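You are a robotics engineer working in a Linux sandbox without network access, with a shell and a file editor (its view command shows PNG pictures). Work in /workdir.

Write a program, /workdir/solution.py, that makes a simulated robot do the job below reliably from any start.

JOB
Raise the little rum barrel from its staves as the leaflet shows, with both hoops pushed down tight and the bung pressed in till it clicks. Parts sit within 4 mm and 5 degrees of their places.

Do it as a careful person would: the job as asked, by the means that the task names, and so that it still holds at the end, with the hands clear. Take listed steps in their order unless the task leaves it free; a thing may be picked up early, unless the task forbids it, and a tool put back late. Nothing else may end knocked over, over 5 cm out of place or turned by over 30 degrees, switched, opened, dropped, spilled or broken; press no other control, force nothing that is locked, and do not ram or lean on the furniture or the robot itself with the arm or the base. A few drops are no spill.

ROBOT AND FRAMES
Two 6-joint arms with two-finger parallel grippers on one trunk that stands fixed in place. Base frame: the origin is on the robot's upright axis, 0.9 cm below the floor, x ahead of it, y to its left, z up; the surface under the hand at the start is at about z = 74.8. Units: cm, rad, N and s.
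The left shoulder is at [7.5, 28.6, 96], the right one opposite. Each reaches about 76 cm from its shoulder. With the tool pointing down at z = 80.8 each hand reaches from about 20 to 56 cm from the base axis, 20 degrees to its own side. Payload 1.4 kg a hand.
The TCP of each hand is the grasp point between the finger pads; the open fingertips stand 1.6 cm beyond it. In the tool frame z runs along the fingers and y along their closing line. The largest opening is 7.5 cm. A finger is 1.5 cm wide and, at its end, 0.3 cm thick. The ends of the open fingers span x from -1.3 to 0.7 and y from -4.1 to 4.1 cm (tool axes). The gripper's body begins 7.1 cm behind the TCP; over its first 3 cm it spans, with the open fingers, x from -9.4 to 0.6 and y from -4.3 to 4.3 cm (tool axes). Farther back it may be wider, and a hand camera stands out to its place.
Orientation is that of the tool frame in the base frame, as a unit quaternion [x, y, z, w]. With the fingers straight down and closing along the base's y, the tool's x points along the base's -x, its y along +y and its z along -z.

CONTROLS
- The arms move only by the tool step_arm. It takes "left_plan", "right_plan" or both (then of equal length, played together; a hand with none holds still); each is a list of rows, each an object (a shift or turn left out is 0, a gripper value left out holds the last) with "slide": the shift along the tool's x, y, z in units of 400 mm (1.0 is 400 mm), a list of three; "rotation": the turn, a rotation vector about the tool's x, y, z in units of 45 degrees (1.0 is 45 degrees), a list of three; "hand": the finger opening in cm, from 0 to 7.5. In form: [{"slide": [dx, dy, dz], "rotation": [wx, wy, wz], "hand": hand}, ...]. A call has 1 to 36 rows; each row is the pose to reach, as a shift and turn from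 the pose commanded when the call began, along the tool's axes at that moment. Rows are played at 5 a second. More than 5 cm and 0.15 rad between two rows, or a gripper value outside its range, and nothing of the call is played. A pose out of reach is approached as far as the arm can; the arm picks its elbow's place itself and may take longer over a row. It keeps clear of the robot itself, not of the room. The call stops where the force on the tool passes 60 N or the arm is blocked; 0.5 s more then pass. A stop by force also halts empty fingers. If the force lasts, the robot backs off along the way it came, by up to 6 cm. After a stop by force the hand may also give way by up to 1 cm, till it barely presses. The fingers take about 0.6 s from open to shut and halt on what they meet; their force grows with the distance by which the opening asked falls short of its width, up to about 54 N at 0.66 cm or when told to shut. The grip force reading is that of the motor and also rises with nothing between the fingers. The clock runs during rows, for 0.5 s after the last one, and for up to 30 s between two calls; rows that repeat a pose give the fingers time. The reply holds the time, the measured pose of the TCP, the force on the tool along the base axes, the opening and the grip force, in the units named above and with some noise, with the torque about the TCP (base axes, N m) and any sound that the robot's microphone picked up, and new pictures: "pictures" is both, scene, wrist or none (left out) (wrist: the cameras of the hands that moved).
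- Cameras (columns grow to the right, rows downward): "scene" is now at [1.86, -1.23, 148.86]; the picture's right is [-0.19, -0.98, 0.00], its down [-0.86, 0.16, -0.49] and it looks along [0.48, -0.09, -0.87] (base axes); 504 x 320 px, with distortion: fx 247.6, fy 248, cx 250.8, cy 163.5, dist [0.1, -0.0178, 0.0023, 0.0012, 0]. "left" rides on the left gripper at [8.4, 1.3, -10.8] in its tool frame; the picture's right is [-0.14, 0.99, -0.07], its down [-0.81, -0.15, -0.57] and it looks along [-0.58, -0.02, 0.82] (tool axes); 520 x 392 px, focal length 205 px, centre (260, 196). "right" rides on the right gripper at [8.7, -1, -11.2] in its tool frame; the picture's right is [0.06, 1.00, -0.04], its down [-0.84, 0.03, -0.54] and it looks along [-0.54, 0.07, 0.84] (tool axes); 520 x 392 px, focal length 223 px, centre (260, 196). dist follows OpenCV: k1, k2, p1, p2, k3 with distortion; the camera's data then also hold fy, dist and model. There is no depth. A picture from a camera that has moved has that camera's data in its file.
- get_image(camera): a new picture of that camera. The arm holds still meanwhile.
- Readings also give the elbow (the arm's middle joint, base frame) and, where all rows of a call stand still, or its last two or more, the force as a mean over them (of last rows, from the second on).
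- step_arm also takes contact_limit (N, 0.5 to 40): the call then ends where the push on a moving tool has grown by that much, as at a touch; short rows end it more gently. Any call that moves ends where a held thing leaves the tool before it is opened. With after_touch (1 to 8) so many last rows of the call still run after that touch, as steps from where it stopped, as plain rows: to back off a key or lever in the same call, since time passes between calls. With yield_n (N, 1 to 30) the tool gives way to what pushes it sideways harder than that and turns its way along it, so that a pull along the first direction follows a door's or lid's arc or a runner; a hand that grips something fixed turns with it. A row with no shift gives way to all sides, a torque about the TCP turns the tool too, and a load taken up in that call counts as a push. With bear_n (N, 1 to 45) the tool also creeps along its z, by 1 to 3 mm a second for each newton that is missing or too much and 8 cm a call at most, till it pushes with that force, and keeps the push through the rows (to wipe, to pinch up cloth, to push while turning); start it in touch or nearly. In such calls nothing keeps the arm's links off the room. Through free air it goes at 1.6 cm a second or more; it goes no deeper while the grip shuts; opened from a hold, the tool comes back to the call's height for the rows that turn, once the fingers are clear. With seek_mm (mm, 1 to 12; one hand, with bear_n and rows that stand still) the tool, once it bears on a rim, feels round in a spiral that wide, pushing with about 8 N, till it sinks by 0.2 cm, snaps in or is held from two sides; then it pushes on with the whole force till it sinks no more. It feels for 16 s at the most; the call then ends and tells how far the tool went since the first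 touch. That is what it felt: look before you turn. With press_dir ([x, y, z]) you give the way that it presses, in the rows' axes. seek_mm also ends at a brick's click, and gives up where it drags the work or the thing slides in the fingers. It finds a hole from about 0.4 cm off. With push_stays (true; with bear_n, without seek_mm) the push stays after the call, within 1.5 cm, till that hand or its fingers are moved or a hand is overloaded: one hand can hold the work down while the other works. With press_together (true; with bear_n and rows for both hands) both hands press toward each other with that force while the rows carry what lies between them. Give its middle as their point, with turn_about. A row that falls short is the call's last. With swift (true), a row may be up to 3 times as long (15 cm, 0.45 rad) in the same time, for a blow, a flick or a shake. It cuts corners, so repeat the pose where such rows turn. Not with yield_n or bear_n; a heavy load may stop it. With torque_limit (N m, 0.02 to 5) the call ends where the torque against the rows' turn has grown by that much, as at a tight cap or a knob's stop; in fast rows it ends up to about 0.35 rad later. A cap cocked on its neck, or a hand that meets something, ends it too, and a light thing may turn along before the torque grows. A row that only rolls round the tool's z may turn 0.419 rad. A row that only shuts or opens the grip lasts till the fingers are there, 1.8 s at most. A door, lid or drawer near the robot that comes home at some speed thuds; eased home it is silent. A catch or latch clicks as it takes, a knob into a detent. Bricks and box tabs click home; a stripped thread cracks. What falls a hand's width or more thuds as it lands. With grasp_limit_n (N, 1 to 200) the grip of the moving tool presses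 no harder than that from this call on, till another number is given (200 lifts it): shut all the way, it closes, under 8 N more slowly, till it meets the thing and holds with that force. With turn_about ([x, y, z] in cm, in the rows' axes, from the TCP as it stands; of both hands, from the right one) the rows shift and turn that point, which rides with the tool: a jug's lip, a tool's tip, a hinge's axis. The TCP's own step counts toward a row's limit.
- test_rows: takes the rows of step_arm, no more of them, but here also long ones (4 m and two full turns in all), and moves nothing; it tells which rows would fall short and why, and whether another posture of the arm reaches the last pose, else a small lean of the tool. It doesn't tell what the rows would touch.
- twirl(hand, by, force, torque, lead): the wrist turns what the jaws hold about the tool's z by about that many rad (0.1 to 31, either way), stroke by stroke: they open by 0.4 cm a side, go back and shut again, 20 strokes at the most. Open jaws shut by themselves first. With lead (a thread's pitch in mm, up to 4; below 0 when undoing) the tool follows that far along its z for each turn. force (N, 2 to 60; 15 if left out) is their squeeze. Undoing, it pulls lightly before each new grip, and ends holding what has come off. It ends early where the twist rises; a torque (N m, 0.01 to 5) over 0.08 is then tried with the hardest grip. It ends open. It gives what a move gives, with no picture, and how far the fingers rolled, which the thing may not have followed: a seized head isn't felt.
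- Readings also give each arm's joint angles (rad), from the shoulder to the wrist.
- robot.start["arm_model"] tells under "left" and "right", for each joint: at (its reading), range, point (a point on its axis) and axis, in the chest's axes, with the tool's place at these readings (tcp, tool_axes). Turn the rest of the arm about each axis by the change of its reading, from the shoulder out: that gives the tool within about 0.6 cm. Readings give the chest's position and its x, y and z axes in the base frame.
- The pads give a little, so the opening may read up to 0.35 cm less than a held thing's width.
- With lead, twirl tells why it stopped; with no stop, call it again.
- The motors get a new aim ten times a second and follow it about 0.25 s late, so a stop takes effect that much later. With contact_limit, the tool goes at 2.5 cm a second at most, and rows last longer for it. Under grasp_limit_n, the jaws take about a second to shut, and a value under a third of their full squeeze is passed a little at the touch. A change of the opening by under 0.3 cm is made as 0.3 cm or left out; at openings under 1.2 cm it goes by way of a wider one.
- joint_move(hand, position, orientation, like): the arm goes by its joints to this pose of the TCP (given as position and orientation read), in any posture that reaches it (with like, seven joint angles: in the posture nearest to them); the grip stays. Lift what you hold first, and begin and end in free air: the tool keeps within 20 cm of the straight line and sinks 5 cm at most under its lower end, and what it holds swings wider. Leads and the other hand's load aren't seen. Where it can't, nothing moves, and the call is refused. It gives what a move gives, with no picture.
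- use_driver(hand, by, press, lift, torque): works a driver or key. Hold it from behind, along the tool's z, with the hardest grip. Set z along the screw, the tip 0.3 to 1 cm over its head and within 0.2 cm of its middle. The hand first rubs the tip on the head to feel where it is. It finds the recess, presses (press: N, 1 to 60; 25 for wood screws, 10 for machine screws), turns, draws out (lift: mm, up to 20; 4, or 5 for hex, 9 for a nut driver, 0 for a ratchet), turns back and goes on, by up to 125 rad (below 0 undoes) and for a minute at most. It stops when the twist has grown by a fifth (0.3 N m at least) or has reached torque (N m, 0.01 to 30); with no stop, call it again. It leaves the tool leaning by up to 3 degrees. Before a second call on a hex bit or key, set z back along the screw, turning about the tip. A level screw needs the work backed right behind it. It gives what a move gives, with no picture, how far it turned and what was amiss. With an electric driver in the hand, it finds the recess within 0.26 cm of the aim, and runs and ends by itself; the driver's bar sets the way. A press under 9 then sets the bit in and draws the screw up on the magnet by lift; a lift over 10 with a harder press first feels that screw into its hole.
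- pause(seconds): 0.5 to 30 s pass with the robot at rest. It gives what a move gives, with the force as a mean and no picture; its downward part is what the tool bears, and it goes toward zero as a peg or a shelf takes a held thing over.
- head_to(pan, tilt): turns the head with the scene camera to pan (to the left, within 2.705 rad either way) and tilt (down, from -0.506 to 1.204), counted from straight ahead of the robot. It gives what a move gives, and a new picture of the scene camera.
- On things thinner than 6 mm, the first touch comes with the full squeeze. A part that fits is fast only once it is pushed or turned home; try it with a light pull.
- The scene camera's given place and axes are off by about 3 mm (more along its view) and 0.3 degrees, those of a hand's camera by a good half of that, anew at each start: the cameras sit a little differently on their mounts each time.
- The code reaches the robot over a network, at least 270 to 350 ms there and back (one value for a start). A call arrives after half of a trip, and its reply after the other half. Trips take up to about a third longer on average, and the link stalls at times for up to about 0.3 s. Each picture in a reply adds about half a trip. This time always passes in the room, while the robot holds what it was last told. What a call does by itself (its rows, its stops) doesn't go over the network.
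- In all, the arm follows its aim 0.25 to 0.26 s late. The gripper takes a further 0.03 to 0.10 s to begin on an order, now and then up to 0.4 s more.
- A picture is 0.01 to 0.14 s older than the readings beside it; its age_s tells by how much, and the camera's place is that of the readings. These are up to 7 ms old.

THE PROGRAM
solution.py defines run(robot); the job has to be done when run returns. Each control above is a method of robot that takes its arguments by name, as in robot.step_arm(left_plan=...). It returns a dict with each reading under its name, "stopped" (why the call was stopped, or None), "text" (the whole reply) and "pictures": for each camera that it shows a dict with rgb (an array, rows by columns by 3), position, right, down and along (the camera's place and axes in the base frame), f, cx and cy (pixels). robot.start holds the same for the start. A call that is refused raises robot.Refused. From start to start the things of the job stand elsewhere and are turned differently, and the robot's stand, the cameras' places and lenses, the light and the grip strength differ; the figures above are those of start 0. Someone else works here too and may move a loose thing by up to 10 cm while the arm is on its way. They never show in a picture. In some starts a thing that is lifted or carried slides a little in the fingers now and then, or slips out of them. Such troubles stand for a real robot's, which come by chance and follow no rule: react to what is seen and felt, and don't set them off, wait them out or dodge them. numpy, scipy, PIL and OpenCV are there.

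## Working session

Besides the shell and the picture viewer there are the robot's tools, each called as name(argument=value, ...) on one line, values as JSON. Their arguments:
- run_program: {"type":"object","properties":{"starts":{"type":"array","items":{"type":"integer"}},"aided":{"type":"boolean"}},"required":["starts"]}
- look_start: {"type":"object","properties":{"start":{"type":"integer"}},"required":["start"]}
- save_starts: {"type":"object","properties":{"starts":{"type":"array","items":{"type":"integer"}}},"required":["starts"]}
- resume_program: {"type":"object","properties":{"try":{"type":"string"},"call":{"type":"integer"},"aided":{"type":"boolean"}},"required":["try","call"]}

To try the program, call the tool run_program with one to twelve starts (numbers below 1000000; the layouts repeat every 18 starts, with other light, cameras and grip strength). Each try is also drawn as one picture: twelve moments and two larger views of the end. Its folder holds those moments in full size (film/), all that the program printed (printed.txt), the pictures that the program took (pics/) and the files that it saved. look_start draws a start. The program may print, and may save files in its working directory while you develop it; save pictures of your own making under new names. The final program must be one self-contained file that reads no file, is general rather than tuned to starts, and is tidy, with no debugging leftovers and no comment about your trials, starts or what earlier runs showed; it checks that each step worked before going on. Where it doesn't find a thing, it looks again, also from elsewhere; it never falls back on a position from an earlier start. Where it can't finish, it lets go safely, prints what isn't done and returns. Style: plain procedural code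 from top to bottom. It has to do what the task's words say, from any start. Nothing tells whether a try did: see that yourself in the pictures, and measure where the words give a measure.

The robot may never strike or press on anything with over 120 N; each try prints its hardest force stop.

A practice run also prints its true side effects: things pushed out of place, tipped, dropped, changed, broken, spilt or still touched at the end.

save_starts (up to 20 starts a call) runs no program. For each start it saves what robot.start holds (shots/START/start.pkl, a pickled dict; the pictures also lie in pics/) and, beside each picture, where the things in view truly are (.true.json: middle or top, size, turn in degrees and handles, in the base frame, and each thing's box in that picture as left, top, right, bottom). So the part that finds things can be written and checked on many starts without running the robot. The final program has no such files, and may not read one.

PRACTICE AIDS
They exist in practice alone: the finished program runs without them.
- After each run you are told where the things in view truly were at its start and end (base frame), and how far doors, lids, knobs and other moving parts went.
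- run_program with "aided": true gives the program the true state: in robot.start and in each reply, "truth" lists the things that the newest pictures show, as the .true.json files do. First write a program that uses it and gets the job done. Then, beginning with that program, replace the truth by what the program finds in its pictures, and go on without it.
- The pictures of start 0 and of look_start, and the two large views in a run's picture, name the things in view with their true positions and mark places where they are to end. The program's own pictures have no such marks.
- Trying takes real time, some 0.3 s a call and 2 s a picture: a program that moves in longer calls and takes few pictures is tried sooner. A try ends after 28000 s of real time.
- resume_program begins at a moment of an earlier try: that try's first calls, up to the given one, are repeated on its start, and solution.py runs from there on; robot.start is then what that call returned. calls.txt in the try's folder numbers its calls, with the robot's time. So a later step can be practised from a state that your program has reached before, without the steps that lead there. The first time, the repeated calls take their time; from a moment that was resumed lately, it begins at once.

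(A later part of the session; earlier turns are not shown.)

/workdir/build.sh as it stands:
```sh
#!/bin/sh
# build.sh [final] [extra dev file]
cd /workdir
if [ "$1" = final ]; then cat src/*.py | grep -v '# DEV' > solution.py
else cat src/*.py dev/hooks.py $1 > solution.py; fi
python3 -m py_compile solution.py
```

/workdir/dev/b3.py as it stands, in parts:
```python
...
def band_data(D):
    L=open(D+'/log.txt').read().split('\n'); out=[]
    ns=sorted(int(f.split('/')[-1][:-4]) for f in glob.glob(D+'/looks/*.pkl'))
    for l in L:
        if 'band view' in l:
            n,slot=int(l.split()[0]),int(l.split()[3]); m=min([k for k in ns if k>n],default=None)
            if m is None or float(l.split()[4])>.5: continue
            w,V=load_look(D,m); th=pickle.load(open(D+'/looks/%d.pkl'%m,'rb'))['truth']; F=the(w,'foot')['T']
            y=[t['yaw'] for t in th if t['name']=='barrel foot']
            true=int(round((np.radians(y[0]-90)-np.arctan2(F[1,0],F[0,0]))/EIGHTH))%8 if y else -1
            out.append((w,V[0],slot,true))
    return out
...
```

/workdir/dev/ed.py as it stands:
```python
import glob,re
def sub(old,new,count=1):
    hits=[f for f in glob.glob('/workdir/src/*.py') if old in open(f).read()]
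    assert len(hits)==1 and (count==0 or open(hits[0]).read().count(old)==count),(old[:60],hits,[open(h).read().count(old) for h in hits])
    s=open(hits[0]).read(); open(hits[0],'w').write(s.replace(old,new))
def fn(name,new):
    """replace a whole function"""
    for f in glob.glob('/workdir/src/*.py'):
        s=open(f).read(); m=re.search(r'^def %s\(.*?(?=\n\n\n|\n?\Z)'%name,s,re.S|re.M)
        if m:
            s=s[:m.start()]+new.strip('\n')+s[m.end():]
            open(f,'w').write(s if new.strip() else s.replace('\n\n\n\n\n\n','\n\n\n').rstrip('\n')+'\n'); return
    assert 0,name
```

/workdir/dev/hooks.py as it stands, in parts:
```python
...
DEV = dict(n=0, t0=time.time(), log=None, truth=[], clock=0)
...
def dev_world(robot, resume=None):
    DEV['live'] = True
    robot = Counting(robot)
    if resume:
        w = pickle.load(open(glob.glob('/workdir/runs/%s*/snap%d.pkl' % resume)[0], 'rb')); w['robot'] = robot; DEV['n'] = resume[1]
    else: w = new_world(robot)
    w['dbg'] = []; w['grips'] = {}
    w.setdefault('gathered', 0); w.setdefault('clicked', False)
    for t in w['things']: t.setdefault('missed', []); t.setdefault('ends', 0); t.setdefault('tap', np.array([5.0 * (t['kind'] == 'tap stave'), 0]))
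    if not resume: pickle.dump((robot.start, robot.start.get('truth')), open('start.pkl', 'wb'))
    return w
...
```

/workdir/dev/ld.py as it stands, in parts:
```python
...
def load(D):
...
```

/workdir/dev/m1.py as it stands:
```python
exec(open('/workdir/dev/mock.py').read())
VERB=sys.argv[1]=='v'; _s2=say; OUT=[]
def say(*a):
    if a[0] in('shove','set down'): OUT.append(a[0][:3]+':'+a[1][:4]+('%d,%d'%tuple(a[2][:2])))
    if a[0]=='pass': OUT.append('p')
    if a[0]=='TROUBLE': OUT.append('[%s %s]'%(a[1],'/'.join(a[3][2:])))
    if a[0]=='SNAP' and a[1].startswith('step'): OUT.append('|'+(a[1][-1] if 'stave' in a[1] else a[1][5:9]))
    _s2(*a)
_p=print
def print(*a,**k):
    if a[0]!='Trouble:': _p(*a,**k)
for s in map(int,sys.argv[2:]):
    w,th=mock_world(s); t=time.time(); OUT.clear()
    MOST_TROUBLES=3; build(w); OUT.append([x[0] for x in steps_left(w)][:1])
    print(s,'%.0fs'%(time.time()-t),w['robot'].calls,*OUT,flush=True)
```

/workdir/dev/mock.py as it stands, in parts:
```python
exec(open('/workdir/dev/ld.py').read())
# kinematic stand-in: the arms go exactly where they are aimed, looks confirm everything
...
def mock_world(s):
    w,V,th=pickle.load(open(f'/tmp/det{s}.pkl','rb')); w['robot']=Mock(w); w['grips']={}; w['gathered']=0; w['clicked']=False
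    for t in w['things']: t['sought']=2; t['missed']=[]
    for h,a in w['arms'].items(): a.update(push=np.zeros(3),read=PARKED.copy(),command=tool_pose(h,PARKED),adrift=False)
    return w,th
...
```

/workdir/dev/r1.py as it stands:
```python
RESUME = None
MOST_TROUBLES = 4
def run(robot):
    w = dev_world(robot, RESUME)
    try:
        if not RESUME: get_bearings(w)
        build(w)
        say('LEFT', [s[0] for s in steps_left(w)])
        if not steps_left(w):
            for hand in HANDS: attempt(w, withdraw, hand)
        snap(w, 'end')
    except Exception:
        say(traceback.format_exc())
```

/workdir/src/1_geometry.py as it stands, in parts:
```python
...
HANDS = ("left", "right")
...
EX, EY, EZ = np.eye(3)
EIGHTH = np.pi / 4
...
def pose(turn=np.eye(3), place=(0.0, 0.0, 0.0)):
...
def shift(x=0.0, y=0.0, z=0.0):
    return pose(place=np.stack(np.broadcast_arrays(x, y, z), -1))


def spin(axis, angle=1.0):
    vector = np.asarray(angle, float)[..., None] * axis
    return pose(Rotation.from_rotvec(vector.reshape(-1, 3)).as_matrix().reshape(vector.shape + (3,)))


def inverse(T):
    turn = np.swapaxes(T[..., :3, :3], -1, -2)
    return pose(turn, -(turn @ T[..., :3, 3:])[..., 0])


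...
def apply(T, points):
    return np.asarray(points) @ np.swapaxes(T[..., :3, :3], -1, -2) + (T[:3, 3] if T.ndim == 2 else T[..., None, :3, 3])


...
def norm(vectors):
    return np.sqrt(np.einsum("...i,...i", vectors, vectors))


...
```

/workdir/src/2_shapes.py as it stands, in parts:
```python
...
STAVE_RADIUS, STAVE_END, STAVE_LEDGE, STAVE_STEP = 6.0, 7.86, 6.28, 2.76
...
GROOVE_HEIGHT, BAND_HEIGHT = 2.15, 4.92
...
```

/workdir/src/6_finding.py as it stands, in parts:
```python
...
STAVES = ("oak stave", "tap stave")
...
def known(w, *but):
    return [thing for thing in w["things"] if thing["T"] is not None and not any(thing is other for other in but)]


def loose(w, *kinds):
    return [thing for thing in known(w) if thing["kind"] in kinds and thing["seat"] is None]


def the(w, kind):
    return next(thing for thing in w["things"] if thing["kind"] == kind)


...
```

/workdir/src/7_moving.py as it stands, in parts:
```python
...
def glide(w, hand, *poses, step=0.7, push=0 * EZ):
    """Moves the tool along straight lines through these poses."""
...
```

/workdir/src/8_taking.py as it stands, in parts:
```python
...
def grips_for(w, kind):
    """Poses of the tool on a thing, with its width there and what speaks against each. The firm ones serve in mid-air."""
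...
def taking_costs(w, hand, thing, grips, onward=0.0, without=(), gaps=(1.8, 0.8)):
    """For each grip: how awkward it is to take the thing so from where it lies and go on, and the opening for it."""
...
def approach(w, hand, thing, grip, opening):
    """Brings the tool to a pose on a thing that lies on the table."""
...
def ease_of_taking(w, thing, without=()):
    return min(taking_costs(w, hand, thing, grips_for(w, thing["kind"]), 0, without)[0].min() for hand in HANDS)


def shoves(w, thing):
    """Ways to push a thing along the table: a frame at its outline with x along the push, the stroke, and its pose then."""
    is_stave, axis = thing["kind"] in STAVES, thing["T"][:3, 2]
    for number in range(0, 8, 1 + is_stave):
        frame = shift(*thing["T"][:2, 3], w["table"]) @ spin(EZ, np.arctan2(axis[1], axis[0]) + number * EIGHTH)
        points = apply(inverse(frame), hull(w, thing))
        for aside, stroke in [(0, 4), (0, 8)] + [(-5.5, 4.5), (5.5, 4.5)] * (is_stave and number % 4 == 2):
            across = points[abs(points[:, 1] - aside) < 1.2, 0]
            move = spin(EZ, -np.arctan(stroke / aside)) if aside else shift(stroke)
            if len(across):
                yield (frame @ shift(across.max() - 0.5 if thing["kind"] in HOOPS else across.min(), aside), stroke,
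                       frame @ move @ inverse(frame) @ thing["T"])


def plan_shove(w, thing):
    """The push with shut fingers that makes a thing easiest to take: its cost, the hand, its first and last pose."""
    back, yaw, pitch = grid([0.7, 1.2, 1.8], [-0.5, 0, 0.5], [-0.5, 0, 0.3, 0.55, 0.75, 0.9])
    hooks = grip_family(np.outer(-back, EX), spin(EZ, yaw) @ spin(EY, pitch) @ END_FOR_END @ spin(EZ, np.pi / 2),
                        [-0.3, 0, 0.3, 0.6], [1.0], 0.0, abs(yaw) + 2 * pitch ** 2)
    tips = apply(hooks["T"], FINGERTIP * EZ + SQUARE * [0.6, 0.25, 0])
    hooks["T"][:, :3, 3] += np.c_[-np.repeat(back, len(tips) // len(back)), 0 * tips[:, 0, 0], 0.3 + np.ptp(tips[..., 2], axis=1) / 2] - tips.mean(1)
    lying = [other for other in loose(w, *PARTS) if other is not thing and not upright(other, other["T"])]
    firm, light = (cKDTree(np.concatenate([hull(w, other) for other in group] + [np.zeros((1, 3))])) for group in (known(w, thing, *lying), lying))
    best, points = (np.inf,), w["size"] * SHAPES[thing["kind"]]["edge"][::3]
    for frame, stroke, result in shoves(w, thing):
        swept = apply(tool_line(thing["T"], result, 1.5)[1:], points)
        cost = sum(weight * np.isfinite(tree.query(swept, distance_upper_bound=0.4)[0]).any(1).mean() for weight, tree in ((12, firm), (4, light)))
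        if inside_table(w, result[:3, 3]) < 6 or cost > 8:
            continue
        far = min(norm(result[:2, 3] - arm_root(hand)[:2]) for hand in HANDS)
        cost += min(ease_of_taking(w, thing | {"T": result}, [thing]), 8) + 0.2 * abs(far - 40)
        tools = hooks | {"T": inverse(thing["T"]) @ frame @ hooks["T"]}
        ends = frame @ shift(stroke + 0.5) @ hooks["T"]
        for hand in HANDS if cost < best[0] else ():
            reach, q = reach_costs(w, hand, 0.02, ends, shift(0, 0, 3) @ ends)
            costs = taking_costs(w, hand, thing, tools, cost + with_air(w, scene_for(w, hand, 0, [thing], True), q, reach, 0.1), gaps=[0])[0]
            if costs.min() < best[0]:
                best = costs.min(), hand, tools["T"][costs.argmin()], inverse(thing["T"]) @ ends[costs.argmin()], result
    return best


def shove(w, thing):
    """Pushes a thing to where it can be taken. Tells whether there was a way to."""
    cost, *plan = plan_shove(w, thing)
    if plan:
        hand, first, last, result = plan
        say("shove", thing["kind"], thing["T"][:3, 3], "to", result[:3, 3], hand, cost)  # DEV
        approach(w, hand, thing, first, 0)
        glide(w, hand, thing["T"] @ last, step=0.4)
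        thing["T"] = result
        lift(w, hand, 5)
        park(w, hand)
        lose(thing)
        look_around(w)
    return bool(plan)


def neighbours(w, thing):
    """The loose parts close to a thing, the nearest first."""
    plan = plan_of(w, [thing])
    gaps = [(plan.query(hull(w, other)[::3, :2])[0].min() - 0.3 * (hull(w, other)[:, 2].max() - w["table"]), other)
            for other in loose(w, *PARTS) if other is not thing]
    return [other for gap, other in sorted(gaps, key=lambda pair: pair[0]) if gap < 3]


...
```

View /workdir/pics/m.png

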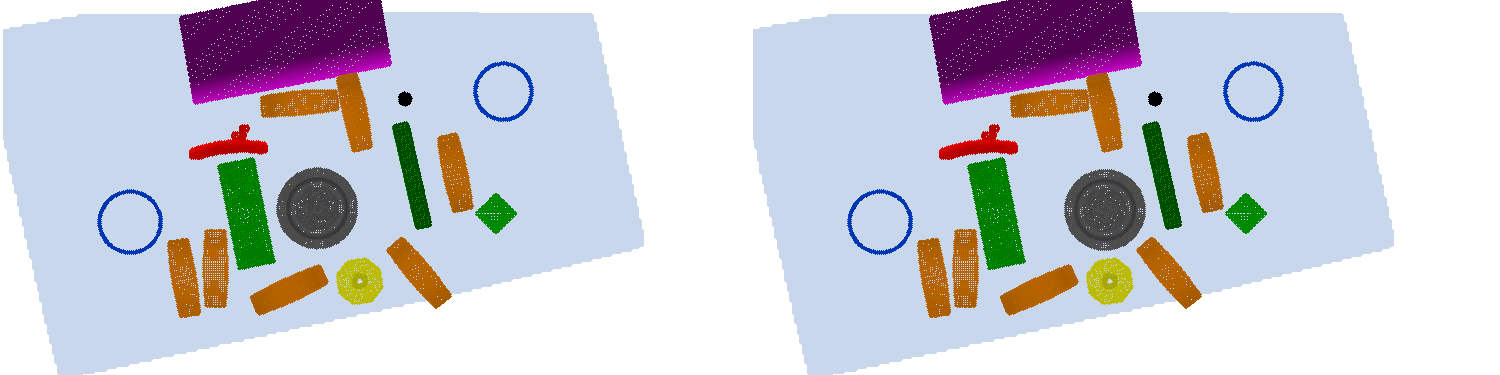

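```bash
cd /workdir && cat > /tmp/p8.py <<'E'
exec(open('/workdir/dev/mock.py').read())
w,th=mock_world(8); t=min(loose(w,'oak stave'),key=lambda t:norm(t['T'][:2,3]-[68,4])); print(t['T'],w['table'])
g=grips_for(w,'oak stave')
for name,wo in (('all',known(w)),('none',[]),('foot',[the(w,'foot')]),('foot+nb',[the(w,'foot')]+neighbours(w,t)),('others',known(w,t)),('leaf',[the(w,'leaflet')])):
    for h in HANDS:
        c=taking_costs(w,h,t,g,0,wo)[0]; k=c.argmin(); print(name,h,c.min().round(1),np.isfinite(c).sum(),g['T'][k][:3,3],g['T'][k][:3,2],g['slide'][k]) if np.isfinite(c.min()) else 0
E
python3 /tmp/p8.py
```

```text
[[ 0.08 -0.2   0.98 67.62]
 [-0.08  0.97  0.21  4.03]
 [-0.99 -0.09  0.06 75.05]
 [ 0.    0.    0.    1.  ]] 74.59360482758126
all left 5.8 7 [-3.17  2.04  4.89] [ 0.43 -0.7   0.56] 1.5786248542597585
all right 5.1 12 [-3.29 -2.49 -7.18] [0.32 0.76 0.56] 2.0191334520234663
foot+nb left 5.8 7 [-3.17  2.04  4.89] [ 0.43 -0.7   0.56] 1.5786248542597585
others left 5.8 7 [-3.17  2.04  4.89] [ 0.43 -0.7   0.56] 1.5786248542597585
others right 5.1 12 [-3.29 -2.49 -7.18] [0.32 0.76 0.56] 2.0191334520234663
```

```bash
cd /workdir && python3 - <<'E'
exec(open('/workdir/dev/ed.py').read())
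sub('''    """Ways to push a thing along the table: a frame at its outline with x along the push, the stroke, and its pose then."""''',
'''    """Ways to push or drag a thing along the table: a frame at its outline or top with x along the way, the stroke, and its pose then."""''')
sub('''                       frame @ move @ inverse(frame) @ thing["T"])
''','''                       frame @ move @ inverse(frame) @ thing["T"])
        if is_stave and abs(thing["T"][2, 0]) > 0.9:
            yield frame @ shift(1, 0, points[norm(points[:, :2]) < 1.5, 2].max()), 8, shift(*8 * frame[:3, 0]) @ thing["T"]
''')
sub('''        cost += min(ease_of_taking(w, thing | {"T": result}, [thing]), 8) + 0.2 * abs(far - 40)
''','''        cost += min(ease_of_taking(w, thing | {"T": result}, [thing]), 8) + 0.2 * abs(far - 40)
        cost += (frame[2, 3] > w["table"] + 0.5) + w["dice"].uniform(0, 1)
''')
sub('''                best = costs.min(), hand, tools["T"][costs.argmin()], inverse(thing["T"]) @ ends[costs.argmin()], result''',
'''                best = (costs.min(), hand, tools["T"][costs.argmin()], inverse(thing["T"]) @ ends[costs.argmin()], result,
                        frame[2, 3] > w["table"] + 0.5)''')
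sub('''its cost, the hand, its first and last pose."""''','''its cost, the hand, its first and last pose,
    the thing's pose then, and whether the fingers are on top."""''')
sub('''        hand, first, last, result = plan
''','''        hand, first, last, result, on_top = plan
''')
sub('''hand, cost)  # DEV
        approach(w, hand, thing, first, 0)
        glide(w, hand, thing["T"] @ last, step=0.4)''','''hand, cost, on_top)  # DEV
        approach(w, hand, thing, first, 0)
        if on_top:
            glide(w, hand, shift(0, 0, -0.7) @ thing["T"] @ first, push=-4 * EZ)
        glide(w, hand, shift(0, 0, -0.7 * on_top) @ thing["T"] @ last, step=0.4, push=-4 * on_top * EZ)''')
E
./build.sh dev/r1.py; timeout 500 python3 dev/m1.py q 8 | cut -c1-600
```

```text
8 62s 541 |foot set:foot48,4 sho:oak 67,4 sho:oak 67,4 p set:oak 49,-34 |1 p p |2 p |3 p |4 p |5 p |6 p p |7 p |8 p p p |wide |head |smal |bung []
```

run_program(starts=[26,19,24,25,27,28,29], aided=true)

```text
start 26: the program ran to its end; ended at 276 s after 138 calls; force stops 0; side effects: cask foot is still touched; picture: runs/039_start26/film.png
truly, at the start (base frame, cm): barrel foot middle [48.6, 11.8, 77.1], turned -74.0 degrees; tap stave middle [60.3, 29.6, 77.7], turned 12.0 degrees; oak stave middle [32.3, 17.5, 75.7], turned 25.0 degrees; oak stave middle [34.4, 38.5, 75.7], turned -80.0 degrees; oak stave middle [36.5, 32.2, 75.7], turned 90.0 degrees; oak stave middle [56.0, -15.7, 75.7], turned 102.0 degrees; oak stave middle [35.9, -8.5, 75.7], turned 130.0 degrees; oak stave middle [70.0, 15.7, 75.7], turned -178.0 degrees; oak stave middle [68.5, 4.3, 75.8], turned 113.0 degrees; wide hoop middle [45.8, 49.3, 75.5], turned -147.0 degrees; small hoop middle [72.1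, -25.3, 75.3], turned -133.0 degrees; barrel head middle [34.0, 3.3, 75.7], turned 54.0 degrees; stave block middle [47.5, 26.1, 76.1], turned -79.0 degrees; bung block middle [47.6, -23.9, 75.6], turned -135.0 degrees; stave block middle [55.2, -7.1, 78.2], turned -77.0 degrees
truly, at the end (base frame, cm): barrel foot middle [47.7, 5.9, 77.6], turned -92.0 degrees; tap stave middle [60.3, 29.6, 77.7], turned 12.0 degrees; oak stave middle [32.3, 17.5, 75.7], turned 25.0 degrees; oak stave middle [34.4, 38.5, 75.7], turned -80.0 degrees; oak stave middle [36.5, 32.2, 75.7], turned 90.0 degrees; oak stave middle [56.0, -15.7, 75.7], turned 102.0 degrees; oak stave middle [35.9, -8.5, 75.7], turned 130.0 degrees; oak stave middle [70.0, 15.7, 75.7], turned -178.0 degrees; oak stave middle [68.5, 4.3, 75.8], turned 113.0 degrees; small hoop middle [72.1, -25.3, 75.3], turned -133.0 degrees; barrel head middle [34.0, 3.3, 75.7], turned 54.0 degrees; barrel bung middle [70.6, -5.7, 76.0], turned -68.0 degrees; stave block middle [47.5, 26.1, 76.1], turned -79.0 degrees; stave block middle [55.2, -7.1, 78.2], turned -77.0 degrees; bung block middle [47.6, -23.9, 75.6], turned -135.0 degrees; leaflet middle [83.8, 16.3, 88.8], turned -80.0 degrees
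Trouble: the left hand stayed 1.1 cm off its aim
Trouble: the left hand stayed 1.1 cm off its aim
Trouble: the left hand stayed 1.4 cm off its aim
Trouble: the left hand stayed 1.2 cm off its aim
Trouble: the left hand stayed 1.0 cm off its aim

start 19: the program ran to its end; ended at 691 s after 268 calls; force stops 0; side effects: none; picture: runs/039_start19/film.png
truly, at the start (base frame, cm): barrel foot middle [47.9, -2.4, 77.0], turned 85.0 degrees; tap stave middle [33.5, 29.5, 75.5], turned -172.0 degrees; oak stave middle [43.0, 30.8, 75.5], turned -132.0 degrees; oak stave middle [34.6, 9.5, 75.5], turned 62.0 degrees; oak stave middle [59.8, 7.9, 75.5], turned -101.0 degrees; oak stave middle [44.8, -18.7, 78.8], turned -138.0 degrees; oak stave middle [61.4, -7.6, 75.5], turned 135.0 degrees; oak stave middle [59.5, -32.3, 75.5], turned 124.0 degrees; oak stave middle [26.3, -13.1, 75.5], turned -96.0 degrees; wide hoop middle [57.0, 34.0, 75.2], turned 178.0 degrees; small hoop middle [42.8, -38.2, 75.1], turned -8.0 degrees; barrel head middle [31.1, -1.5, 75.5], turned 84.0 degrees; barrel bung middle [24.3, -25.1, 75.8], turned -61.0 degrees; bung block middle [30.2, -32.8, 75.4], turned -125.0 degrees; stave block middle [47.0, -20.2, 76.0], turned -97.0 degrees; stave block middle [53.8, 19.3, 76.0], turned -89.0 degrees
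truly, at the end (base frame, cm): barrel foot middle [42.3, -9.2, 79.6], turned 112.0 degrees; tap stave middle [33.5, 29.5, 75.5], turned -172.0 degrees; oak stave middle [43.0, 30.8, 75.5], turned -132.0 degrees; oak stave middle [34.6, 9.5, 75.5], turned 62.0 degrees; oak stave middle [59.8, 7.9, 75.5], turned -101.0 degrees; oak stave middle [43.2, -18.3, 80.2], turned -165.0 degrees; oak stave middle [61.4, -7.6, 75.5], turned 135.0 degrees; oak stave middle [59.5, -32.3, 75.5], turned 124.0 degrees; oak stave middle [26.3, -13.1, 75.5], turned -96.0 degrees; wide hoop middle [57.0, 34.0, 75.2], turned 178.0 degrees; small hoop middle [42.8, -38.2, 75.1], turned -8.0 degrees; barrel head middle [31.1, -1.5, 75.5], turned 84.0 degrees; barrel bung middle [24.3, -25.1, 75.8], turned -61.0 degrees; bung block middle [30.2, -32.8, 75.4], turned -125.0 degrees; stave block middle [47.0, -20.2, 76.0], turned -97.0 degrees; stave block middle [53.8, 19.3, 76.0], turned -89.0 degrees
Trouble: the right hand stayed 1.4 cm off its aim
Trouble: the right hand stayed 1.1 cm off its aim
Trouble: the foot slipped out of the right hand
Trouble: no foot was found
Trouble: no foot was found

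start 24: the program ran to its end; ended at 5084 s after 2850 calls; force stops 0; side effects: none; picture: runs/039_start24/film.png
truly, at the start (base frame, cm): barrel foot middle [55.9, -2.8, 77.4], turned -146.0 degrees; tap stave middle [34.7, 3.2, 77.6], turned 118.0 degrees; oak stave middle [52.6, 35.6, 76.0], turned -33.0 degrees; oak stave middle [61.2, 15.6, 76.0], turned -163.0 degrees; oak stave middle [51.6, 14.7, 83.6], turned -92.0 degrees; oak stave middle [42.8, -7.8, 76.0], turned 8.0 degrees; oak stave middle [29.5, -28.1, 76.0], turned 41.0 degrees; oak stave middle [31.6, -37.4, 76.0], turned -133.0 degrees; oak stave middle [34.8, -22.3, 76.0], turned 19.0 degrees; wide hoop middle [34.9, 28.9, 75.7], turned 108.0 degrees; small hoop middle [54.4, -35.5, 75.6], turned -32.0 degrees; barrel head middle [33.6, -5.6, 76.0], turned -70.0 degrees; barrel bung middle [40.8, -43.0, 76.3], turned -157.0 degrees; stave block middle [43.9, 14.9, 76.4], turned -92.0 degrees; bung block middle [41.4, -35.4, 75.9], turned -77.0 degrees; stave block middle [52.6, -21.8, 76.4], turned -87.0 degrees
truly, at the end (base frame, cm): barrel foot middle [46.4, 0.3, 77.4], turned -104.0 degrees; tap stave middle [39.3, 1.9, 85.2], turned -102.0 degrees; oak stave middle [49.4, -4.2, 85.2], turned 34.0 degrees; oak stave middle [43.4, 5.0, 85.2], turned -147.0 degrees; oak stave middle [41.7, -2.6, 85.3], turned -59.0 degrees; oak stave middle [45.2, -5.0, 85.2], turned -12.0 degrees; oak stave middle [50.9, 3.4, 85.2], turned 122.0 degrees; oak stave middle [47.5, 5.8, 85.2], turned 168.0 degrees; oak stave middle [51.8, -0.8, 85.2], turned 78.0 degrees; wide hoop middle [46.3, 0.4, 89.1], turned -178.0 degrees; small hoop middle [45.8, 0.8, 92.7],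 turned 42.0 degrees; barrel head middle [46.3, 0.5, 92.9], turned -102.0 degrees; barrel bung middle [40.8, -43.0, 76.3], turned -157.0 degrees; stave block middle [43.9, 14.9, 76.4], turned -92.0 degrees; stave block middle [52.6, -21.8, 76.4], turned -87.0 degrees; leaflet middle [78.9, 1.0, 88.3], turned -82.0 degrees
Trouble: the oak stave is not where it was thought to be
Trouble: the left hand missed its grip on the oak stave
Trouble: the oak stave is not where it was thought to be
Trouble: the left hand stayed 0.8 cm off its aim
Trouble: the left hand stayed 0.7 cm off its aim
Trouble: the small hoop is not where it was thought to be
Trouble: the small hoop would not go down
Trouble: the small hoop would not go down
Trouble: the small hoop would not go down
Trouble: the small hoop would not go down

start 25: the program ran to its end; ended at 1401 s after 856 calls; force stops 0; side effects: cask stave is still touched; cask stave is still touched; picture: runs/039_start25/film.png
truly, at the start (base frame, cm): barrel foot middle [50.9, -13.5, 77.0], turned -105.0 degrees; tap stave middle [39.6, 11.3, 77.3], turned -58.0 degrees; oak stave middle [68.5, 7.8, 75.7], turned 11.0 degrees; oak stave middle [31.8, -0.8, 75.7], turned -99.0 degrees; oak stave middle [61.7, 15.1, 75.7], turned 173.0 degrees; oak stave middle [65.7, -23.1, 75.7], turned 3.0 degrees; oak stave middle [35.5, -26.4, 75.7], turned 133.0 degrees; oak stave middle [26.4, -36.2, 75.7], turned 68.0 degrees; wide hoop middle [44.7, 23.2, 75.4], turned -154.0 degrees; small hoop middle [52.8, -52.1, 75.3], turned 111.0 degrees; barrel head middle [33.6, -11.2, 75.7], turned 124.0 degrees; barrel bung middle [36.8, -40.0, 76.0], turned 110.0 degrees; stave block middle [48.1, -33.5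, 76.1], turned -94.0 degrees; bung block middle [31.0, -45.2, 75.6], turned -60.0 degrees; stave block middle [50.3, 1.4, 76.1], turned -94.0 degrees
truly, at the end (base frame, cm): barrel foot middle [47.0, -10.9, 77.0], turned -90.0 degrees; tap stave middle [40.1, -10.8, 84.3], turned -91.0 degrees; oak stave middle [69.3, 7.6, 75.7], turned -12.0 degrees; oak stave middle [46.8, -16.1, 84.3], turned -2.0 degrees; oak stave middle [61.8, 15.1, 75.7], turned 173.0 degrees; oak stave middle [52.4, -10.5, 85.6], turned 90.0 degrees; oak stave middle [43.2, -14.5, 84.3], turned -46.0 degrees; oak stave middle [63.1, -39.0, 75.7], turned 109.0 degrees; oak stave middle [50.4, -14.6, 84.4], turned 43.0 degrees; wide hoop middle [44.7, 23.2, 75.4], turned -154.0 degrees; small hoop middle [52.8, -52.1, 75.3], turned 111.0 degrees; barrel head middle [33.6, -11.2, 75.7], turned 124.0 degrees; barrel bung middle [36.8, -40.0, 76.0], turned 110.0 degrees; stave block middle [50.3, 1.4, 76.1], turned -94.0 degrees; stave block middle [48.1, -33.5, 76.1], turned -94.0 degrees; leaflet middle [81.0, -18.2, 87.7], turned -94.0 degrees
Trouble: the left hand missed its grip on the oak stave
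Trouble: the right hand stayed 1.7 cm off its aim
Trouble: the right hand stayed 0.9 cm off its aim
Trouble: the right hand stayed 1.6 cm off its aim
Trouble: the right hand stayed 1.5 cm off its aim

start 27: the program ran to its end; ended at 3153 s after 1722 calls; force stops 0; side effects: none; picture: runs/039_start27/film.png
truly, at the start (base frame, cm): barrel foot middle [54.7, 9.7, 77.2], turned -175.0 degrees; tap stave middle [24.6, 33.6, 77.5], turned -40.0 degrees; oak stave middle [64.8, 39.4, 75.8], turned 106.0 degrees; oak stave middle [39.5, 35.1, 75.8], turned 90.0 degrees; oak stave middle [39.6, 40.2, 76.8], turned -25.0 degrees; oak stave middle [45.2, -12.3, 76.0], turned 91.0 degrees; oak stave middle [31.6, -6.9, 75.9], turned -56.0 degrees; oak stave middle [55.1, -18.3, 76.1], turned 55.0 degrees; oak stave middle [47.7, -26.6, 76.1], turned 82.0 degrees; wide hoop middle [41.6, 51.5, 75.6], turned -130.0 degrees; small hoop middle [58.2, -27.3, 75.4], turned -77.0 degrees; barrel head middle [34.1, 11.0, 75.9], turned -24.0 degrees; barrel bung middle [36.4, 0.9, 76.1], turned 105.0 degrees; stave block middle [45.3, 29.5, 78.4], turned -80.0 degrees; bung block middle [40.9, -18.5, 75.8], turned -80.0 degrees; stave block middle [53.1, -5.9, 76.2], turned -110.0 degrees
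truly, at the end (base frame, cm): barrel foot middle [48.4, 10.0, 77.2], turned -151.0 degrees; tap stave middle [44.9, 16.1, 84.8], turned -151.0 degrees; oak stave middle [51.0, 5.4, 84.7], turned 30.0 degrees; oak stave middle [53.0, 12.7, 84.8], turned 120.0 degrees; oak stave middle [43.2, 11.4, 84.8], turned -105.0 degrees; oak stave middle [53.5, 8.6, 84.7], turned 75.0 degrees; oak stave middle [43.8, 7.3, 84.7], turned -61.0 degrees; oak stave middle [49.8, 15.1, 84.8], turned 165.0 degrees; oak stave middle [47.0, 4.9, 84.7], turned -15.0 degrees; wide hoop middle [48.4, 10.0, 88.5], turned 122.0 degrees; small hoop middle [48.4, 10.0, 91.7], turned 13.0 degrees; barrel head middle [48.4, 10.0, 92.1], turned -61.0 degrees; barrel bung middle [48.4, 10.0, 93.3], turned 151.0 degrees; stave block middle [45.3, 29.5, 78.4], turned -80.0 degrees; bung block middle [40.9, -18.5, 75.8], turned -80.0 degrees
Trouble: the right hand missed its grip on the oak stave
Trouble: the left hand stayed 0.9 cm off its aim
Trouble: the wide hoop would not go down
Trouble: the small hoop is not where it was thought to be

start 28: the program ran to its end; ended at 5019 s after 2802 calls; force stops 0; side effects: none; picture: runs/039_start28/film.png
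truly, at the start (base frame, cm): barrel foot middle [49.9, -12.1, 76.8], turned -97.0 degrees; tap stave middle [29.8, 3.6, 77.1], turned 14.0 degrees; oak stave middle [63.6, -4.1, 75.4], turned -159.0 degrees; oak stave middle [65.3, 4.7, 75.4], turned -160.0 degrees; oak stave middle [42.0, 17.9, 75.4], turned -146.0 degrees; oak stave middle [26.3, -32.2, 75.4], turned 80.0 degrees; oak stave middle [62.3, -38.8, 75.4], turned 145.0 degrees; oak stave middle [60.7, -32.5, 75.4], turned -40.0 degrees; oak stave middle [33.2, -50.3, 75.4], turned -65.0 degrees; wide hoop middle [49.6, -43.3, 75.1], turned 90.0 degrees; small hoop middle [54.2, 20.8, 75.0], turned 177.0 degrees; barrel head middle [30.1, -13.8, 75.4], turned -13.0 degrees; barrel bung middle [29.8, -38.9, 75.7], turned 146.0 degrees; bung block middle [35.2, -42.2, 75.3], turned -94.0 degrees; stave block middle [46.9, -28.1, 75.8], turned 98.0 degrees; stave block middle [47.2, 3.6, 75.8], turned -90.0 degrees
truly, at the end (base frame, cm): barrel foot middle [45.6, -9.7, 76.8], turned -158.0 degrees; tap stave middle [43.1, -3.1, 84.5], turned -160.0 degrees; oak stave middle [43.4, -14.6, 84.4], turned -23.0 degrees; oak stave middle [50.5, -11.9, 84.4], turned 66.0 degrees; oak stave middle [40.7, -7.5, 84.4], turned -115.0 degrees; oak stave middle [47.5, -14.7, 84.4], turned 21.0 degrees; oak stave middle [47.8, -4.8, 84.4], turned 155.0 degrees; oak stave middle [50.7, -7.7, 84.4], turned 111.0 degrees; oak stave middle [40.5, -11.6, 84.4], turned -70.0 degrees; wide hoop middle [45.8, -9.9, 89.7], turned 135.0 degrees; small hoop middle [63.4, 31.7, 75.0], turned 165.0 degrees; barrel head middle [30.1, -13.8, 75.4], turned -13.0 degrees; stave block middle [47.2, 3.6, 75.8], turned -90.0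 degrees; stave block middle [46.9, -28.1, 75.8], turned 98.0 degrees; leaflet middle [82.0, -14.1, 87.5], turned -96.0 degrees; bung block middle [35.2, -42.2, 75.3], turned -94.0 degrees
Trouble: the foot's rivets were not to be seen
Trouble: the oak stave slipped out of the left hand
Trouble: the oak stave slipped out of the right hand
Trouble: the right hand missed its grip on the oak stave
Trouble: out of the right arm's reach
refused it found no way there; nothing moved
Trouble: the right hand missed its grip on the oak stave
Trouble: the oak stave is not where it was thought to be
Trouble: the wide hoop would not go down
Trouble: the wide hoop would not go down
Trouble: the wide hoop would not go down
Trouble: the wide hoop would not go down
Trouble: the wide hoop would not go down

start 29: the program ran to its end; ended at 3229 s after 1622 calls; force stops 0; side effects: none; picture: runs/039_start29/film.png
truly, at the start (base frame, cm): barrel foot middle [46.7, -7.2, 76.8], turned -100.0 degrees; tap stave middle [35.2, 11.8, 82.8], turned -85.0 degrees; oak stave middle [31.8, 18.7, 75.5], turned 95.0 degrees; oak stave middle [61.8, 15.9, 75.5], turned -172.0 degrees; oak stave middle [61.4, 4.0, 75.5], turned 119.0 degrees; oak stave middle [53.9, -35.2, 75.5], turned 147.0 degrees; oak stave middle [49.3, -34.2, 76.0], turned 64.0 degrees; oak stave middle [29.3, -25.2, 75.5], turned -102.0 degrees; oak stave middle [64.1, -9.8, 75.5], turned 2.0 degrees; wide hoop middle [67.7, -43.7, 75.2], turned -174.0 degrees; small hoop middle [47.6, 31.1, 75.0], turned -108.0 degrees; barrel head middle [32.4, -5.0, 75.5], turned 74.0 degrees; barrel bung middle [28.8, -38.7, 75.7], turned 152.0 degrees; bung block middle [36.9, -41.0, 75.4], turned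 -86.0 degrees; stave block middle [48.4, -20.7, 75.8], turned -87.0 degrees; stave block middle [45.8, 12.7, 75.8], turned -85.0 degrees
truly, at the end (base frame, cm): barrel foot middle [46.7, -6.8, 76.8], turned -103.0 degrees; tap stave middle [39.9, -4.9, 84.5], turned -106.0 degrees; oak stave middle [45.4, -12.0, 84.4], turned -14.0 degrees; oak stave middle [51.4, -4.1, 84.4], turned 120.0 degrees; oak stave middle [49.5, -11.4, 84.4], turned 31.0 degrees; oak stave middle [48.1, -1.6, 84.4], turned 165.0 degrees; oak stave middle [51.9, -8.2, 84.4], turned 75.0 degrees; oak stave middle [42.1, -9.6, 84.4], turned -59.0 degrees; oak stave middle [44.1, -2.1, 84.4], turned -150.0 degrees; wide hoop middle [46.8, -6.8, 88.1], turned -111.0 degrees; small hoop middle [47.6, 31.1, 75.0], turned -108.0 degrees; barrel head middle [32.3, -3.5, 75.5], turned 75.0 degrees; barrel bung middle [28.8, -38.7, 75.7], turned 152.0 degrees; bung block middle [36.9, -41.0, 75.4], turned -86.0 degrees; stave block middle [48.4, -20.7, 75.8], turned -87.0 degrees; stave block middle [45.8, 12.7, 75.8], turned -85.0 degrees
Trouble: the oak stave is not where it was thought to be
Trouble: the right arm was stopped: out of reach
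Trouble: the right arm was stopped: out of reach
Trouble: the left hand missed its grip on the oak stave
Trouble: the right hand stayed 1.0 cm off its aim
Trouble: the oak stave is not where it was thought to be
Trouble: no hand could take the head as it lay
Trouble: no hand could take the head as it lay
Trouble: no hand could take the head as it lay
Trouble: no hand could take the head as it lay
Trouble: the right arm was stopped: out of reach
```

```bash
cd /workdir; awk '$1>=52 && $1<=72' runs/039_start26*/log.txt | cut -c1-140; echo; grep -E "steer|TROU|set down|site" runs/039_start19*/log.txt | head -24 | cut -c1-120
```

```text
53     look l *foot 86/244 stav 95/93 stav 39/91 tap  90/37
54      . l [45.58 11.05 80.13] op 0.30 F [ 1  0 -4] e [-1  8  5 16  8 -3]
55     look l *foot 87/243 stav 95/75 stav 40/98 oak  92/35 bung 83/25
55   steer left miss 1.22 [-0.78  0.08 -0.76] [ 0.29  1.77 -0.03]
56      . l [45.73 10.96 80.16] op 0.30 F [ 1 -2 -7] e [ 2 12 -1 14  8 -4]
57     look l *foot 87/243 stav 95/72 stav 42/95 oak  91/33 bung 84/24
57   steer left miss 1.08 [-0.62  0.09 -0.72] [0.36 1.47 0.01]
57 TROUBLE the left hand stayed 1.1 cm off its aim 6 ['attempt', 'ready_foot', 'place_foot', 'move_part', 'set_down', 'steer']
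57 SNAP step foot real 125 s, clock 91, cpu 23, size 0.966
58      . l [45.19 11.46 84.15] op 0.30 F [-3  0 -9] e [-4 18  8  9  1 -6]
59      . l [ 32.47  42.79 106.  ] op 0.30 F [ 1  0 -7] e [ 3  9  4 13  5 -5]
60 site [48.  5.] ['oak stave', 'oak stave']
60 placing [0.28 0.31]
60 SNAP held real 136 s, clock 101, cpu 24, size 0.966
60 set down foot [48.    5.   74.87]
61      . l [45.32 10.86 82.24] op 0.30 F [ 0  0 -3] e [ 5  4 20  2  5  2]
63     look l *foot 87/243 stav 94/91 stav 44/90 tap  84/31
64      . l [45.62 11.01 80.1 ] op 0.30 F [ 0 -1 -4] e [ 1  9  5 12  9 -1]
65     look l *foot 87/243 stav 95/75 stav 41/97 oak  92/34 bung 82/24
65   steer left miss 1.12 [-0.71  0.08 -0.71] [0.22 1.58 0.22]
66      . l [45.66 11.01 80.11] op 0.30 F [-1  1 -7] e [ 1  9  6  8  9 -1]
67     look l *foot 87/244 stav 95/74 stav 45/97 oak  93/34 bung 83/24
67   steer left miss 1.13 [-0.68  0.08 -0.75] [0.28 1.47 0.14]
67 TROUBLE the left hand stayed 1.1 cm off its aim 6 ['attempt', 'ready_foot', 'place_foot', 'move_part', 'set_down', 'steer']
67 SNAP step foot real 148 s, clock 113, cpu 25, size 0.966
68      . l [45.09 11.5  84.12] op 0.30 F [ 0  0 -9] e [-3 12 18  0  5 -1]
69      . l [ 32.66  42.92 106.22] op 0.30 F [ 0 -1 -7] e [ 3 11 -5 10  8 -5]
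71      . r [ 36.96 -31.57 101.82] op 0.00 F [ 2 -1  3] e [ 0 -2 -3 -1  5 -6]

38 site [47.63 -2.63] []
76   steer right miss 0.58 [0.56 0.14 0.1 ] [ 0.08  0.83 -0.23]
78   steer right miss 0.17 [-0.11  0.11 -0.07] [ 0.04 -0.27  0.03]
80   steer right miss 0.29 [-0.2   0.14 -0.16] [-0.16 -0.75  0.08]
82   steer right miss 0.17 [-0.1   0.12 -0.07] [-0.11 -0.31  0.01]
85 set down foot [47.64 -2.64 74.63]
90   steer right miss 1.47 [-0.88  0.46 -0.86] [0.89 1.47 0.05]
92   steer right miss 1.45 [-0.86  0.44 -0.85] [ 0.92  1.49 -0.11]
92 TROUBLE the right hand stayed 1.4 cm off its aim 5 ['attempt', 'ready_foot', 'find_rivets', 'set_down', 'steer']
95 site [47. -4.] []
95 set down foot [47.  -4.  74.4]
101   steer right miss 1.10 [-0.66  0.03 -0.66] [-0.11  1.94  0.31]
103   steer right miss 1.12 [-0.65  0.02 -0.75] [-0.09  1.21  0.41]
103 TROUBLE the right hand stayed 1.1 cm off its aim 6 ['attempt', 'ready_foot', 'place_foot', 'move_part', 'set_down', 
127 site [47. -4.] []
127 set down foot [47.  -4.  74.4]
129 TROUBLE the foot slipped out of the right hand 9 ['attempt', 'ready_foot', 'place_foot', 'move_part', 'set_down', 't
190 TROUBLE no foot was found 3 ['attempt', 'recover', 'look_around']
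268 TROUBLE no foot was found 3 ['attempt', 'recover', 'look_around']
```

```bash
cd /workdir && grep -E "TROU|SNAP step|seated" runs/039_start25*/log.txt | cut -c1-130; n=$(grep "stayed 1.7" runs/039_start25*/log.txt | cut -d' ' -f1); awk -v n=$n '$1>=n-40 && $1<=n' runs/039_start25*/log.txt | grep -v "  look" | cut -c1-140
```

```text
38 SNAP step foot real 70 s, clock 40, cpu 21, size 0.954
82 SNAP step stave 1 real 166 s, clock 165, cpu 30, size 0.953
172 seated 0 [-0.12  0.75 -0.85  0.12 -0.12  0.07] 0.82
172 SNAP step stave 2 real 298 s, clock 288, cpu 40, size 0.953
282 seated 1 [ 1.09  0.92 -1.93  0.15  0.1  -0.02] 0.80
282 SNAP step stave 3 real 465 s, clock 461, cpu 50, size 0.954
360 seated 2 [ 0.59  1.25 -0.58  0.11 -0.15 -0.05] 0.86
360 SNAP step stave 4 real 577 s, clock 584, cpu 56, size 0.954
463 seated 3 [ 0.25  1.8  -0.19  0.18 -0.02 -0.04] 0.72
463 SNAP step stave 5 real 742 s, clock 755, cpu 65, size 0.954
482 TROUBLE the left hand missed its grip on the oak stave 7 ['attempt', 'raise_stave', 'bring', 'fetch', 'pick_up', 'take', 'clos
482 SNAP step stave 5 real 769 s, clock 799, cpu 67, size 0.954
590 TROUBLE the right hand stayed 1.7 cm off its aim 3 ['attempt', 'raise_stave', 'steer']
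590 SNAP step stave 5 real 949 s, clock 972, cpu 76, size 0.953
657 TROUBLE the right hand stayed 0.9 cm off its aim 3 ['attempt', 'raise_stave', 'steer']
657 SNAP step stave 5 real 1078 s, clock 1085, cpu 81, size 0.954
785 TROUBLE the right hand stayed 1.6 cm off its aim 3 ['attempt', 'raise_stave', 'steer']
785 SNAP step stave 5 real 1283 s, clock 1286, cpu 91, size 0.954
856 TROUBLE the right hand stayed 1.5 cm off its aim 3 ['attempt', 'raise_stave', 'steer']
551   study o 95 -15.0/-14.8
551 SNAP over real 906 s, clock 942, cpu 73, size 0.953
552      . r [ 53.24 -10.76  94.46] op 1.42 F [0 0 0] e [ 0  0 -6  3 -3 -3]
554   steer right miss 0.10 [0.02 0.05 0.08] [ 0.14 -0.08  0.04]
555      . r [ 52.51 -11.01  93.77] op 1.42 F [5 1 0] e [ 0  6 -3  4  5  0]
557   steer right miss 0.45 [-0.04 -0.31 -0.32] [-0.28  0.27 -0.07]
558      . r [ 52.42 -10.81  93.84] op 1.42 F [-2  0 -2] e [-1 -1  8 -4 -5  2]
560   steer right miss 0.25 [-0.16  0.03 -0.18] [0.1  0.31 0.31]
561      . r [ 52.5  -10.83  93.8 ] op 1.42 F [3 1 0] e [-1  0  7 -7  0 -1]
563   steer right miss 0.21 [-0.04 -0.04 -0.2 ] [-0.08  0.17  0.04]
564      . r [ 52.49 -10.8   93.83] op 1.42 F [-2 -1 -2] e [-1  4  0 -1  0 -3]
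566   steer right miss 0.20 [-0.05 -0.02 -0.19] [0.01 0.17 0.06]
567      . r [ 52.24 -10.8   92.19] op 1.42 F [5 1 1] e [ 2  7 -6  7  5 -4]
569   steer right miss 0.40 [-0.2  -0.12 -0.29] [-0.58  0.47  0.38]
570      . r [ 52.14 -10.71  92.25] op 1.40 F [7 1 0] e [ 1 -1  9 -4  0  1]
572   steer right miss 0.35 [-0.26  0.1  -0.2 ] [-0.06  0.33  0.1 ]
573      . r [ 52.16 -10.76  92.25] op 1.40 F [-3  0 -4] e [ 0 -2  8 -5  1 -1]
575   steer right miss 0.27 [-0.18  0.12 -0.16] [0.15 0.25 0.11]
576      . r [ 52.24 -10.85  92.31] op 1.40 F [-2  0  0] e [-1  0  4 -2  0 -1]
578   steer right miss 0.16 [-0.09 -0.03 -0.12] [ 0.05  0.14 -0.06]
579      . r [ 52.15 -10.85  92.09] op 1.40 F [5 1 3] e [  1 -14  -1   0  -3   1]
581   steer right miss 0.73 [0.16 0.1  0.69] [ 0.42 -0.47 -0.15]
582      . r [ 52.09 -10.75  92.06] op 1.40 F [2 0 4] e [  1 -11  -5   5  -1   1]
584   steer right miss 0.69 [0.12 0.16 0.64] [ 0.39 -0.34  0.12]
585      . r [ 51.83 -10.64  92.1 ] op 1.42 F [1 0 4] e [  0 -29  -8  10  -8   0]
587   steer right miss 1.71 [0.2  0.35 1.64] [ 0.46 -0.84  0.41]
588      . r [ 51.91 -10.58  92.06] op 1.42 F [0 1 7] e [ -4 -28 -11   9 -16  -3]
590   steer right miss 1.74 [0.16 0.43 1.66] [ 0.46 -0.44  0.28]
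590 TROUBLE the right hand stayed 1.7 cm off its aim 3 ['attempt', 'raise_stave', 'steer']
590 SNAP step stave 5 real 949 s, clock 972, cpu 76, size 0.953
```

```bash
cd /workdir && for n in 657 785 856; do awk -v n=$n '$1>=n-14 && $1<=n' runs/039_start25*/log.txt | grep "steer r" | cut -c1-100; done; grep -n '"foot"' -A3 src/2_shapes.py | head -8 | cut -c1-200; grep "rivets" runs/039_start25*/log.txt; python3 dev/lk.py 39_25 3 1 590l 590r 856l
```

```text
645   steer right miss 0.19 [-0.07 -0.03 -0.17] [-0.2   0.37  0.11]
648   steer right miss 0.23 [-0.04 -0.03 -0.21] [-0.18  0.33  0.04]
651   steer right miss 0.20 [-0.04 -0.03 -0.19] [-0.19  0.31 -0.01]
654   steer right miss 0.90 [0.21 0.08 0.85] [ 0.43 -0.62  0.12]
657   steer right miss 0.87 [0.12 0.26 0.8 ] [ 0.32 -0.51 -0.02]
773   steer right miss 0.28 [-0.14  0.01 -0.23] [-0.01  0.26 -0.02]
776   steer right miss 0.55 [0.13 0.09 0.51] [ 0.29 -0.26  0.35]
779   steer right miss 0.54 [0.07 0.2  0.48] [ 0.28 -0.05  0.31]
782   steer right miss 1.58 [0.21 0.26 1.52] [ 0.59 -1.16  0.06]
785   steer right miss 1.58 [0.2  0.3  1.51] [ 0.69 -0.98  0.28]
844   steer right miss 0.30 [-0.23 -0.03 -0.18] [-0.1   0.35  0.11]
847   steer right miss 0.58 [0.13 0.11 0.54] [ 0.26 -0.55 -0.08]
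850   steer right miss 0.57 [0.13 0.12 0.53] [ 0.28 -0.55  0.17]
853   steer right miss 1.54 [0.2  0.28 1.48] [ 0.73 -0.57  0.01]
856   steer right miss 1.55 [0.14 0.43 1.45] [ 0.77 -0.26  0.27]
106:    "foot": solid([lathe([(0, 0), (8.2, 0), (8.2, 1.77), (7.82, GROOVE_HEIGHT), (5.72, GROOVE_HEIGHT), (6.29, BAND_HEIGHT),
107-                          (6.1, BAND_HEIGHT), (5.55, GROOVE_HEIGHT), (4.2, GROOVE_HEIGHT)],
108-                         [WALNUT] * 4 + [STEEL] * 3 + [WALNUT]),
109-                   lathe([(4.23, GROOVE_HEIGHT), (4.23, 3.33), (0, 3.33)], OAK, 8)]),
--
119:WEIGHTS = {"oak stave": 0.5, "tap stave": 0.6, "foot": 4.5, "wide hoop": 0.7, "small hoop": 0.55, "head": 0.4, "bung": 0.1}      # N
120-
121-FINGER_SECTIONS = np.array([[-6.4, -6.0, 0.9, 2.4], [-4.6, -4.7, 0.8, 2.15], [-1.3, -2.6, 0.7, 0.7],
82 rivets 28.06 1.40
82 rivets off by [0.5]
```

View /workdir/pics/m.png

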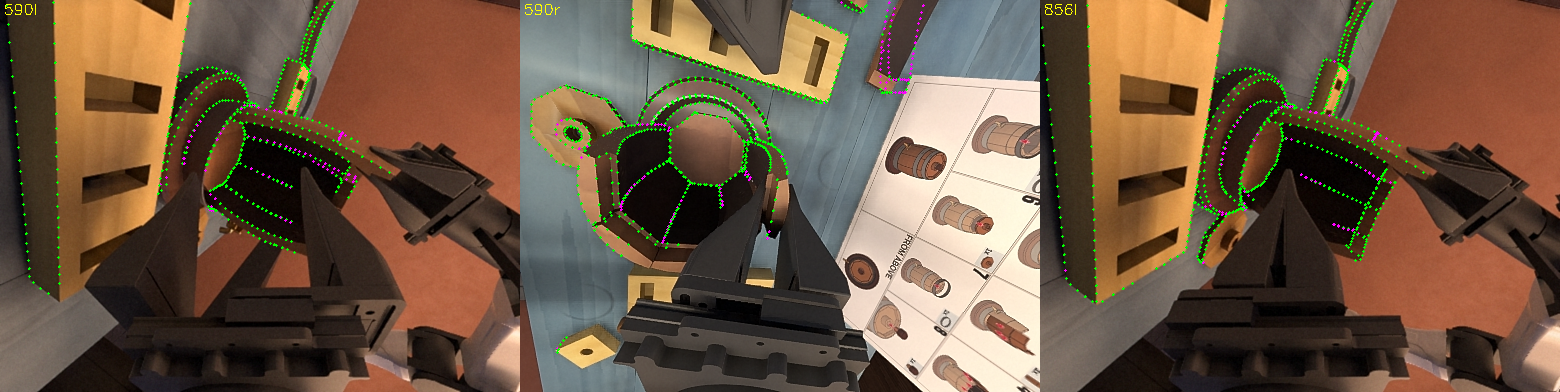

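```bash
cd /workdir && cat > dev/heel.py <<'E'
exec(open('/workdir/dev/ld.py').read())
import matplotlib; matplotlib.use('Agg'); import matplotlib.pyplot as plt
E
python3 -c "import matplotlib" 2>&1 | tail -1; cat > dev/heel.py <<'E'
exec(open('/workdir/dev/ld.py').read())
im=np.full((520,1300,3),255,np.uint8); rng=np.random.default_rng(1)
def P(x,z,k): return (int(300+650*k+x*400),int(470-z*130))
for k in (0,1):
    for x in np.arange(-.6,.7,.2): cv2.line(im,P(x,-.3,k),P(x,3.5,k),(220,220,220)); cv2.putText(im,'%.1f'%x,P(x,-.3,k),0,.4,0)
    for z in np.arange(0,3.6,.5): cv2.line(im,P(-.6,z,k),P(.6,z,k),(220,220,220)); cv2.putText(im,'%.1f'%z,P(-.7,z,k),0,.4,0)
for D in sorted(glob.glob('/workdir/runs/%s*'%sys.argv[1])):
    last=None
    for n in sorted(int(f.split('/')[-1][:-4]) for f in glob.glob(D+'/looks/*.pkl')):
        w=pickle.load(open(D+'/looks/%d.pkl'%n,'rb')); F=the(w,'foot')['T']
        h=[a['held'] for a in w['arms'].values() if a['held'] and a['held']['kind'] in STAVES]
        if not h or F is None: last=None; continue
        p=apply(inverse(F)@h[0]['T'],w['size']*np.array([-1.1,0,-STAVE_END])); s=np.round(np.arctan2(p[1],p[0])/EIGHTH)
        p=apply(spin(EZ,-s*EIGHTH),p)-w['size']*np.array([STAVE_RADIUS-1.1,0,GROOVE_HEIGHT])
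        if abs(p[0])>.7 or p[2]>3.5 or h[0]['T'][2,2]<.9: last=None; continue
        if last is None: c=tuple(int(v) for v in rng.uniform(0,200,3))
        for k in (0,1):
            if last is not None and p[2]<2: cv2.line(im,P(last[k],last[2],k),P(p[k],p[2],k),(200,200,200))
            cv2.circle(im,P(p[k],p[2],k),3,(0,0,255) if 'start25' in D and n>550 else (150,80,0),-1)
        last=p
cv2.imwrite('/workdir/pics/m.png',im)
E
python3 dev/heel.py 039
```

```text
ModuleNotFoundError: No module named 'matplotlib'
```

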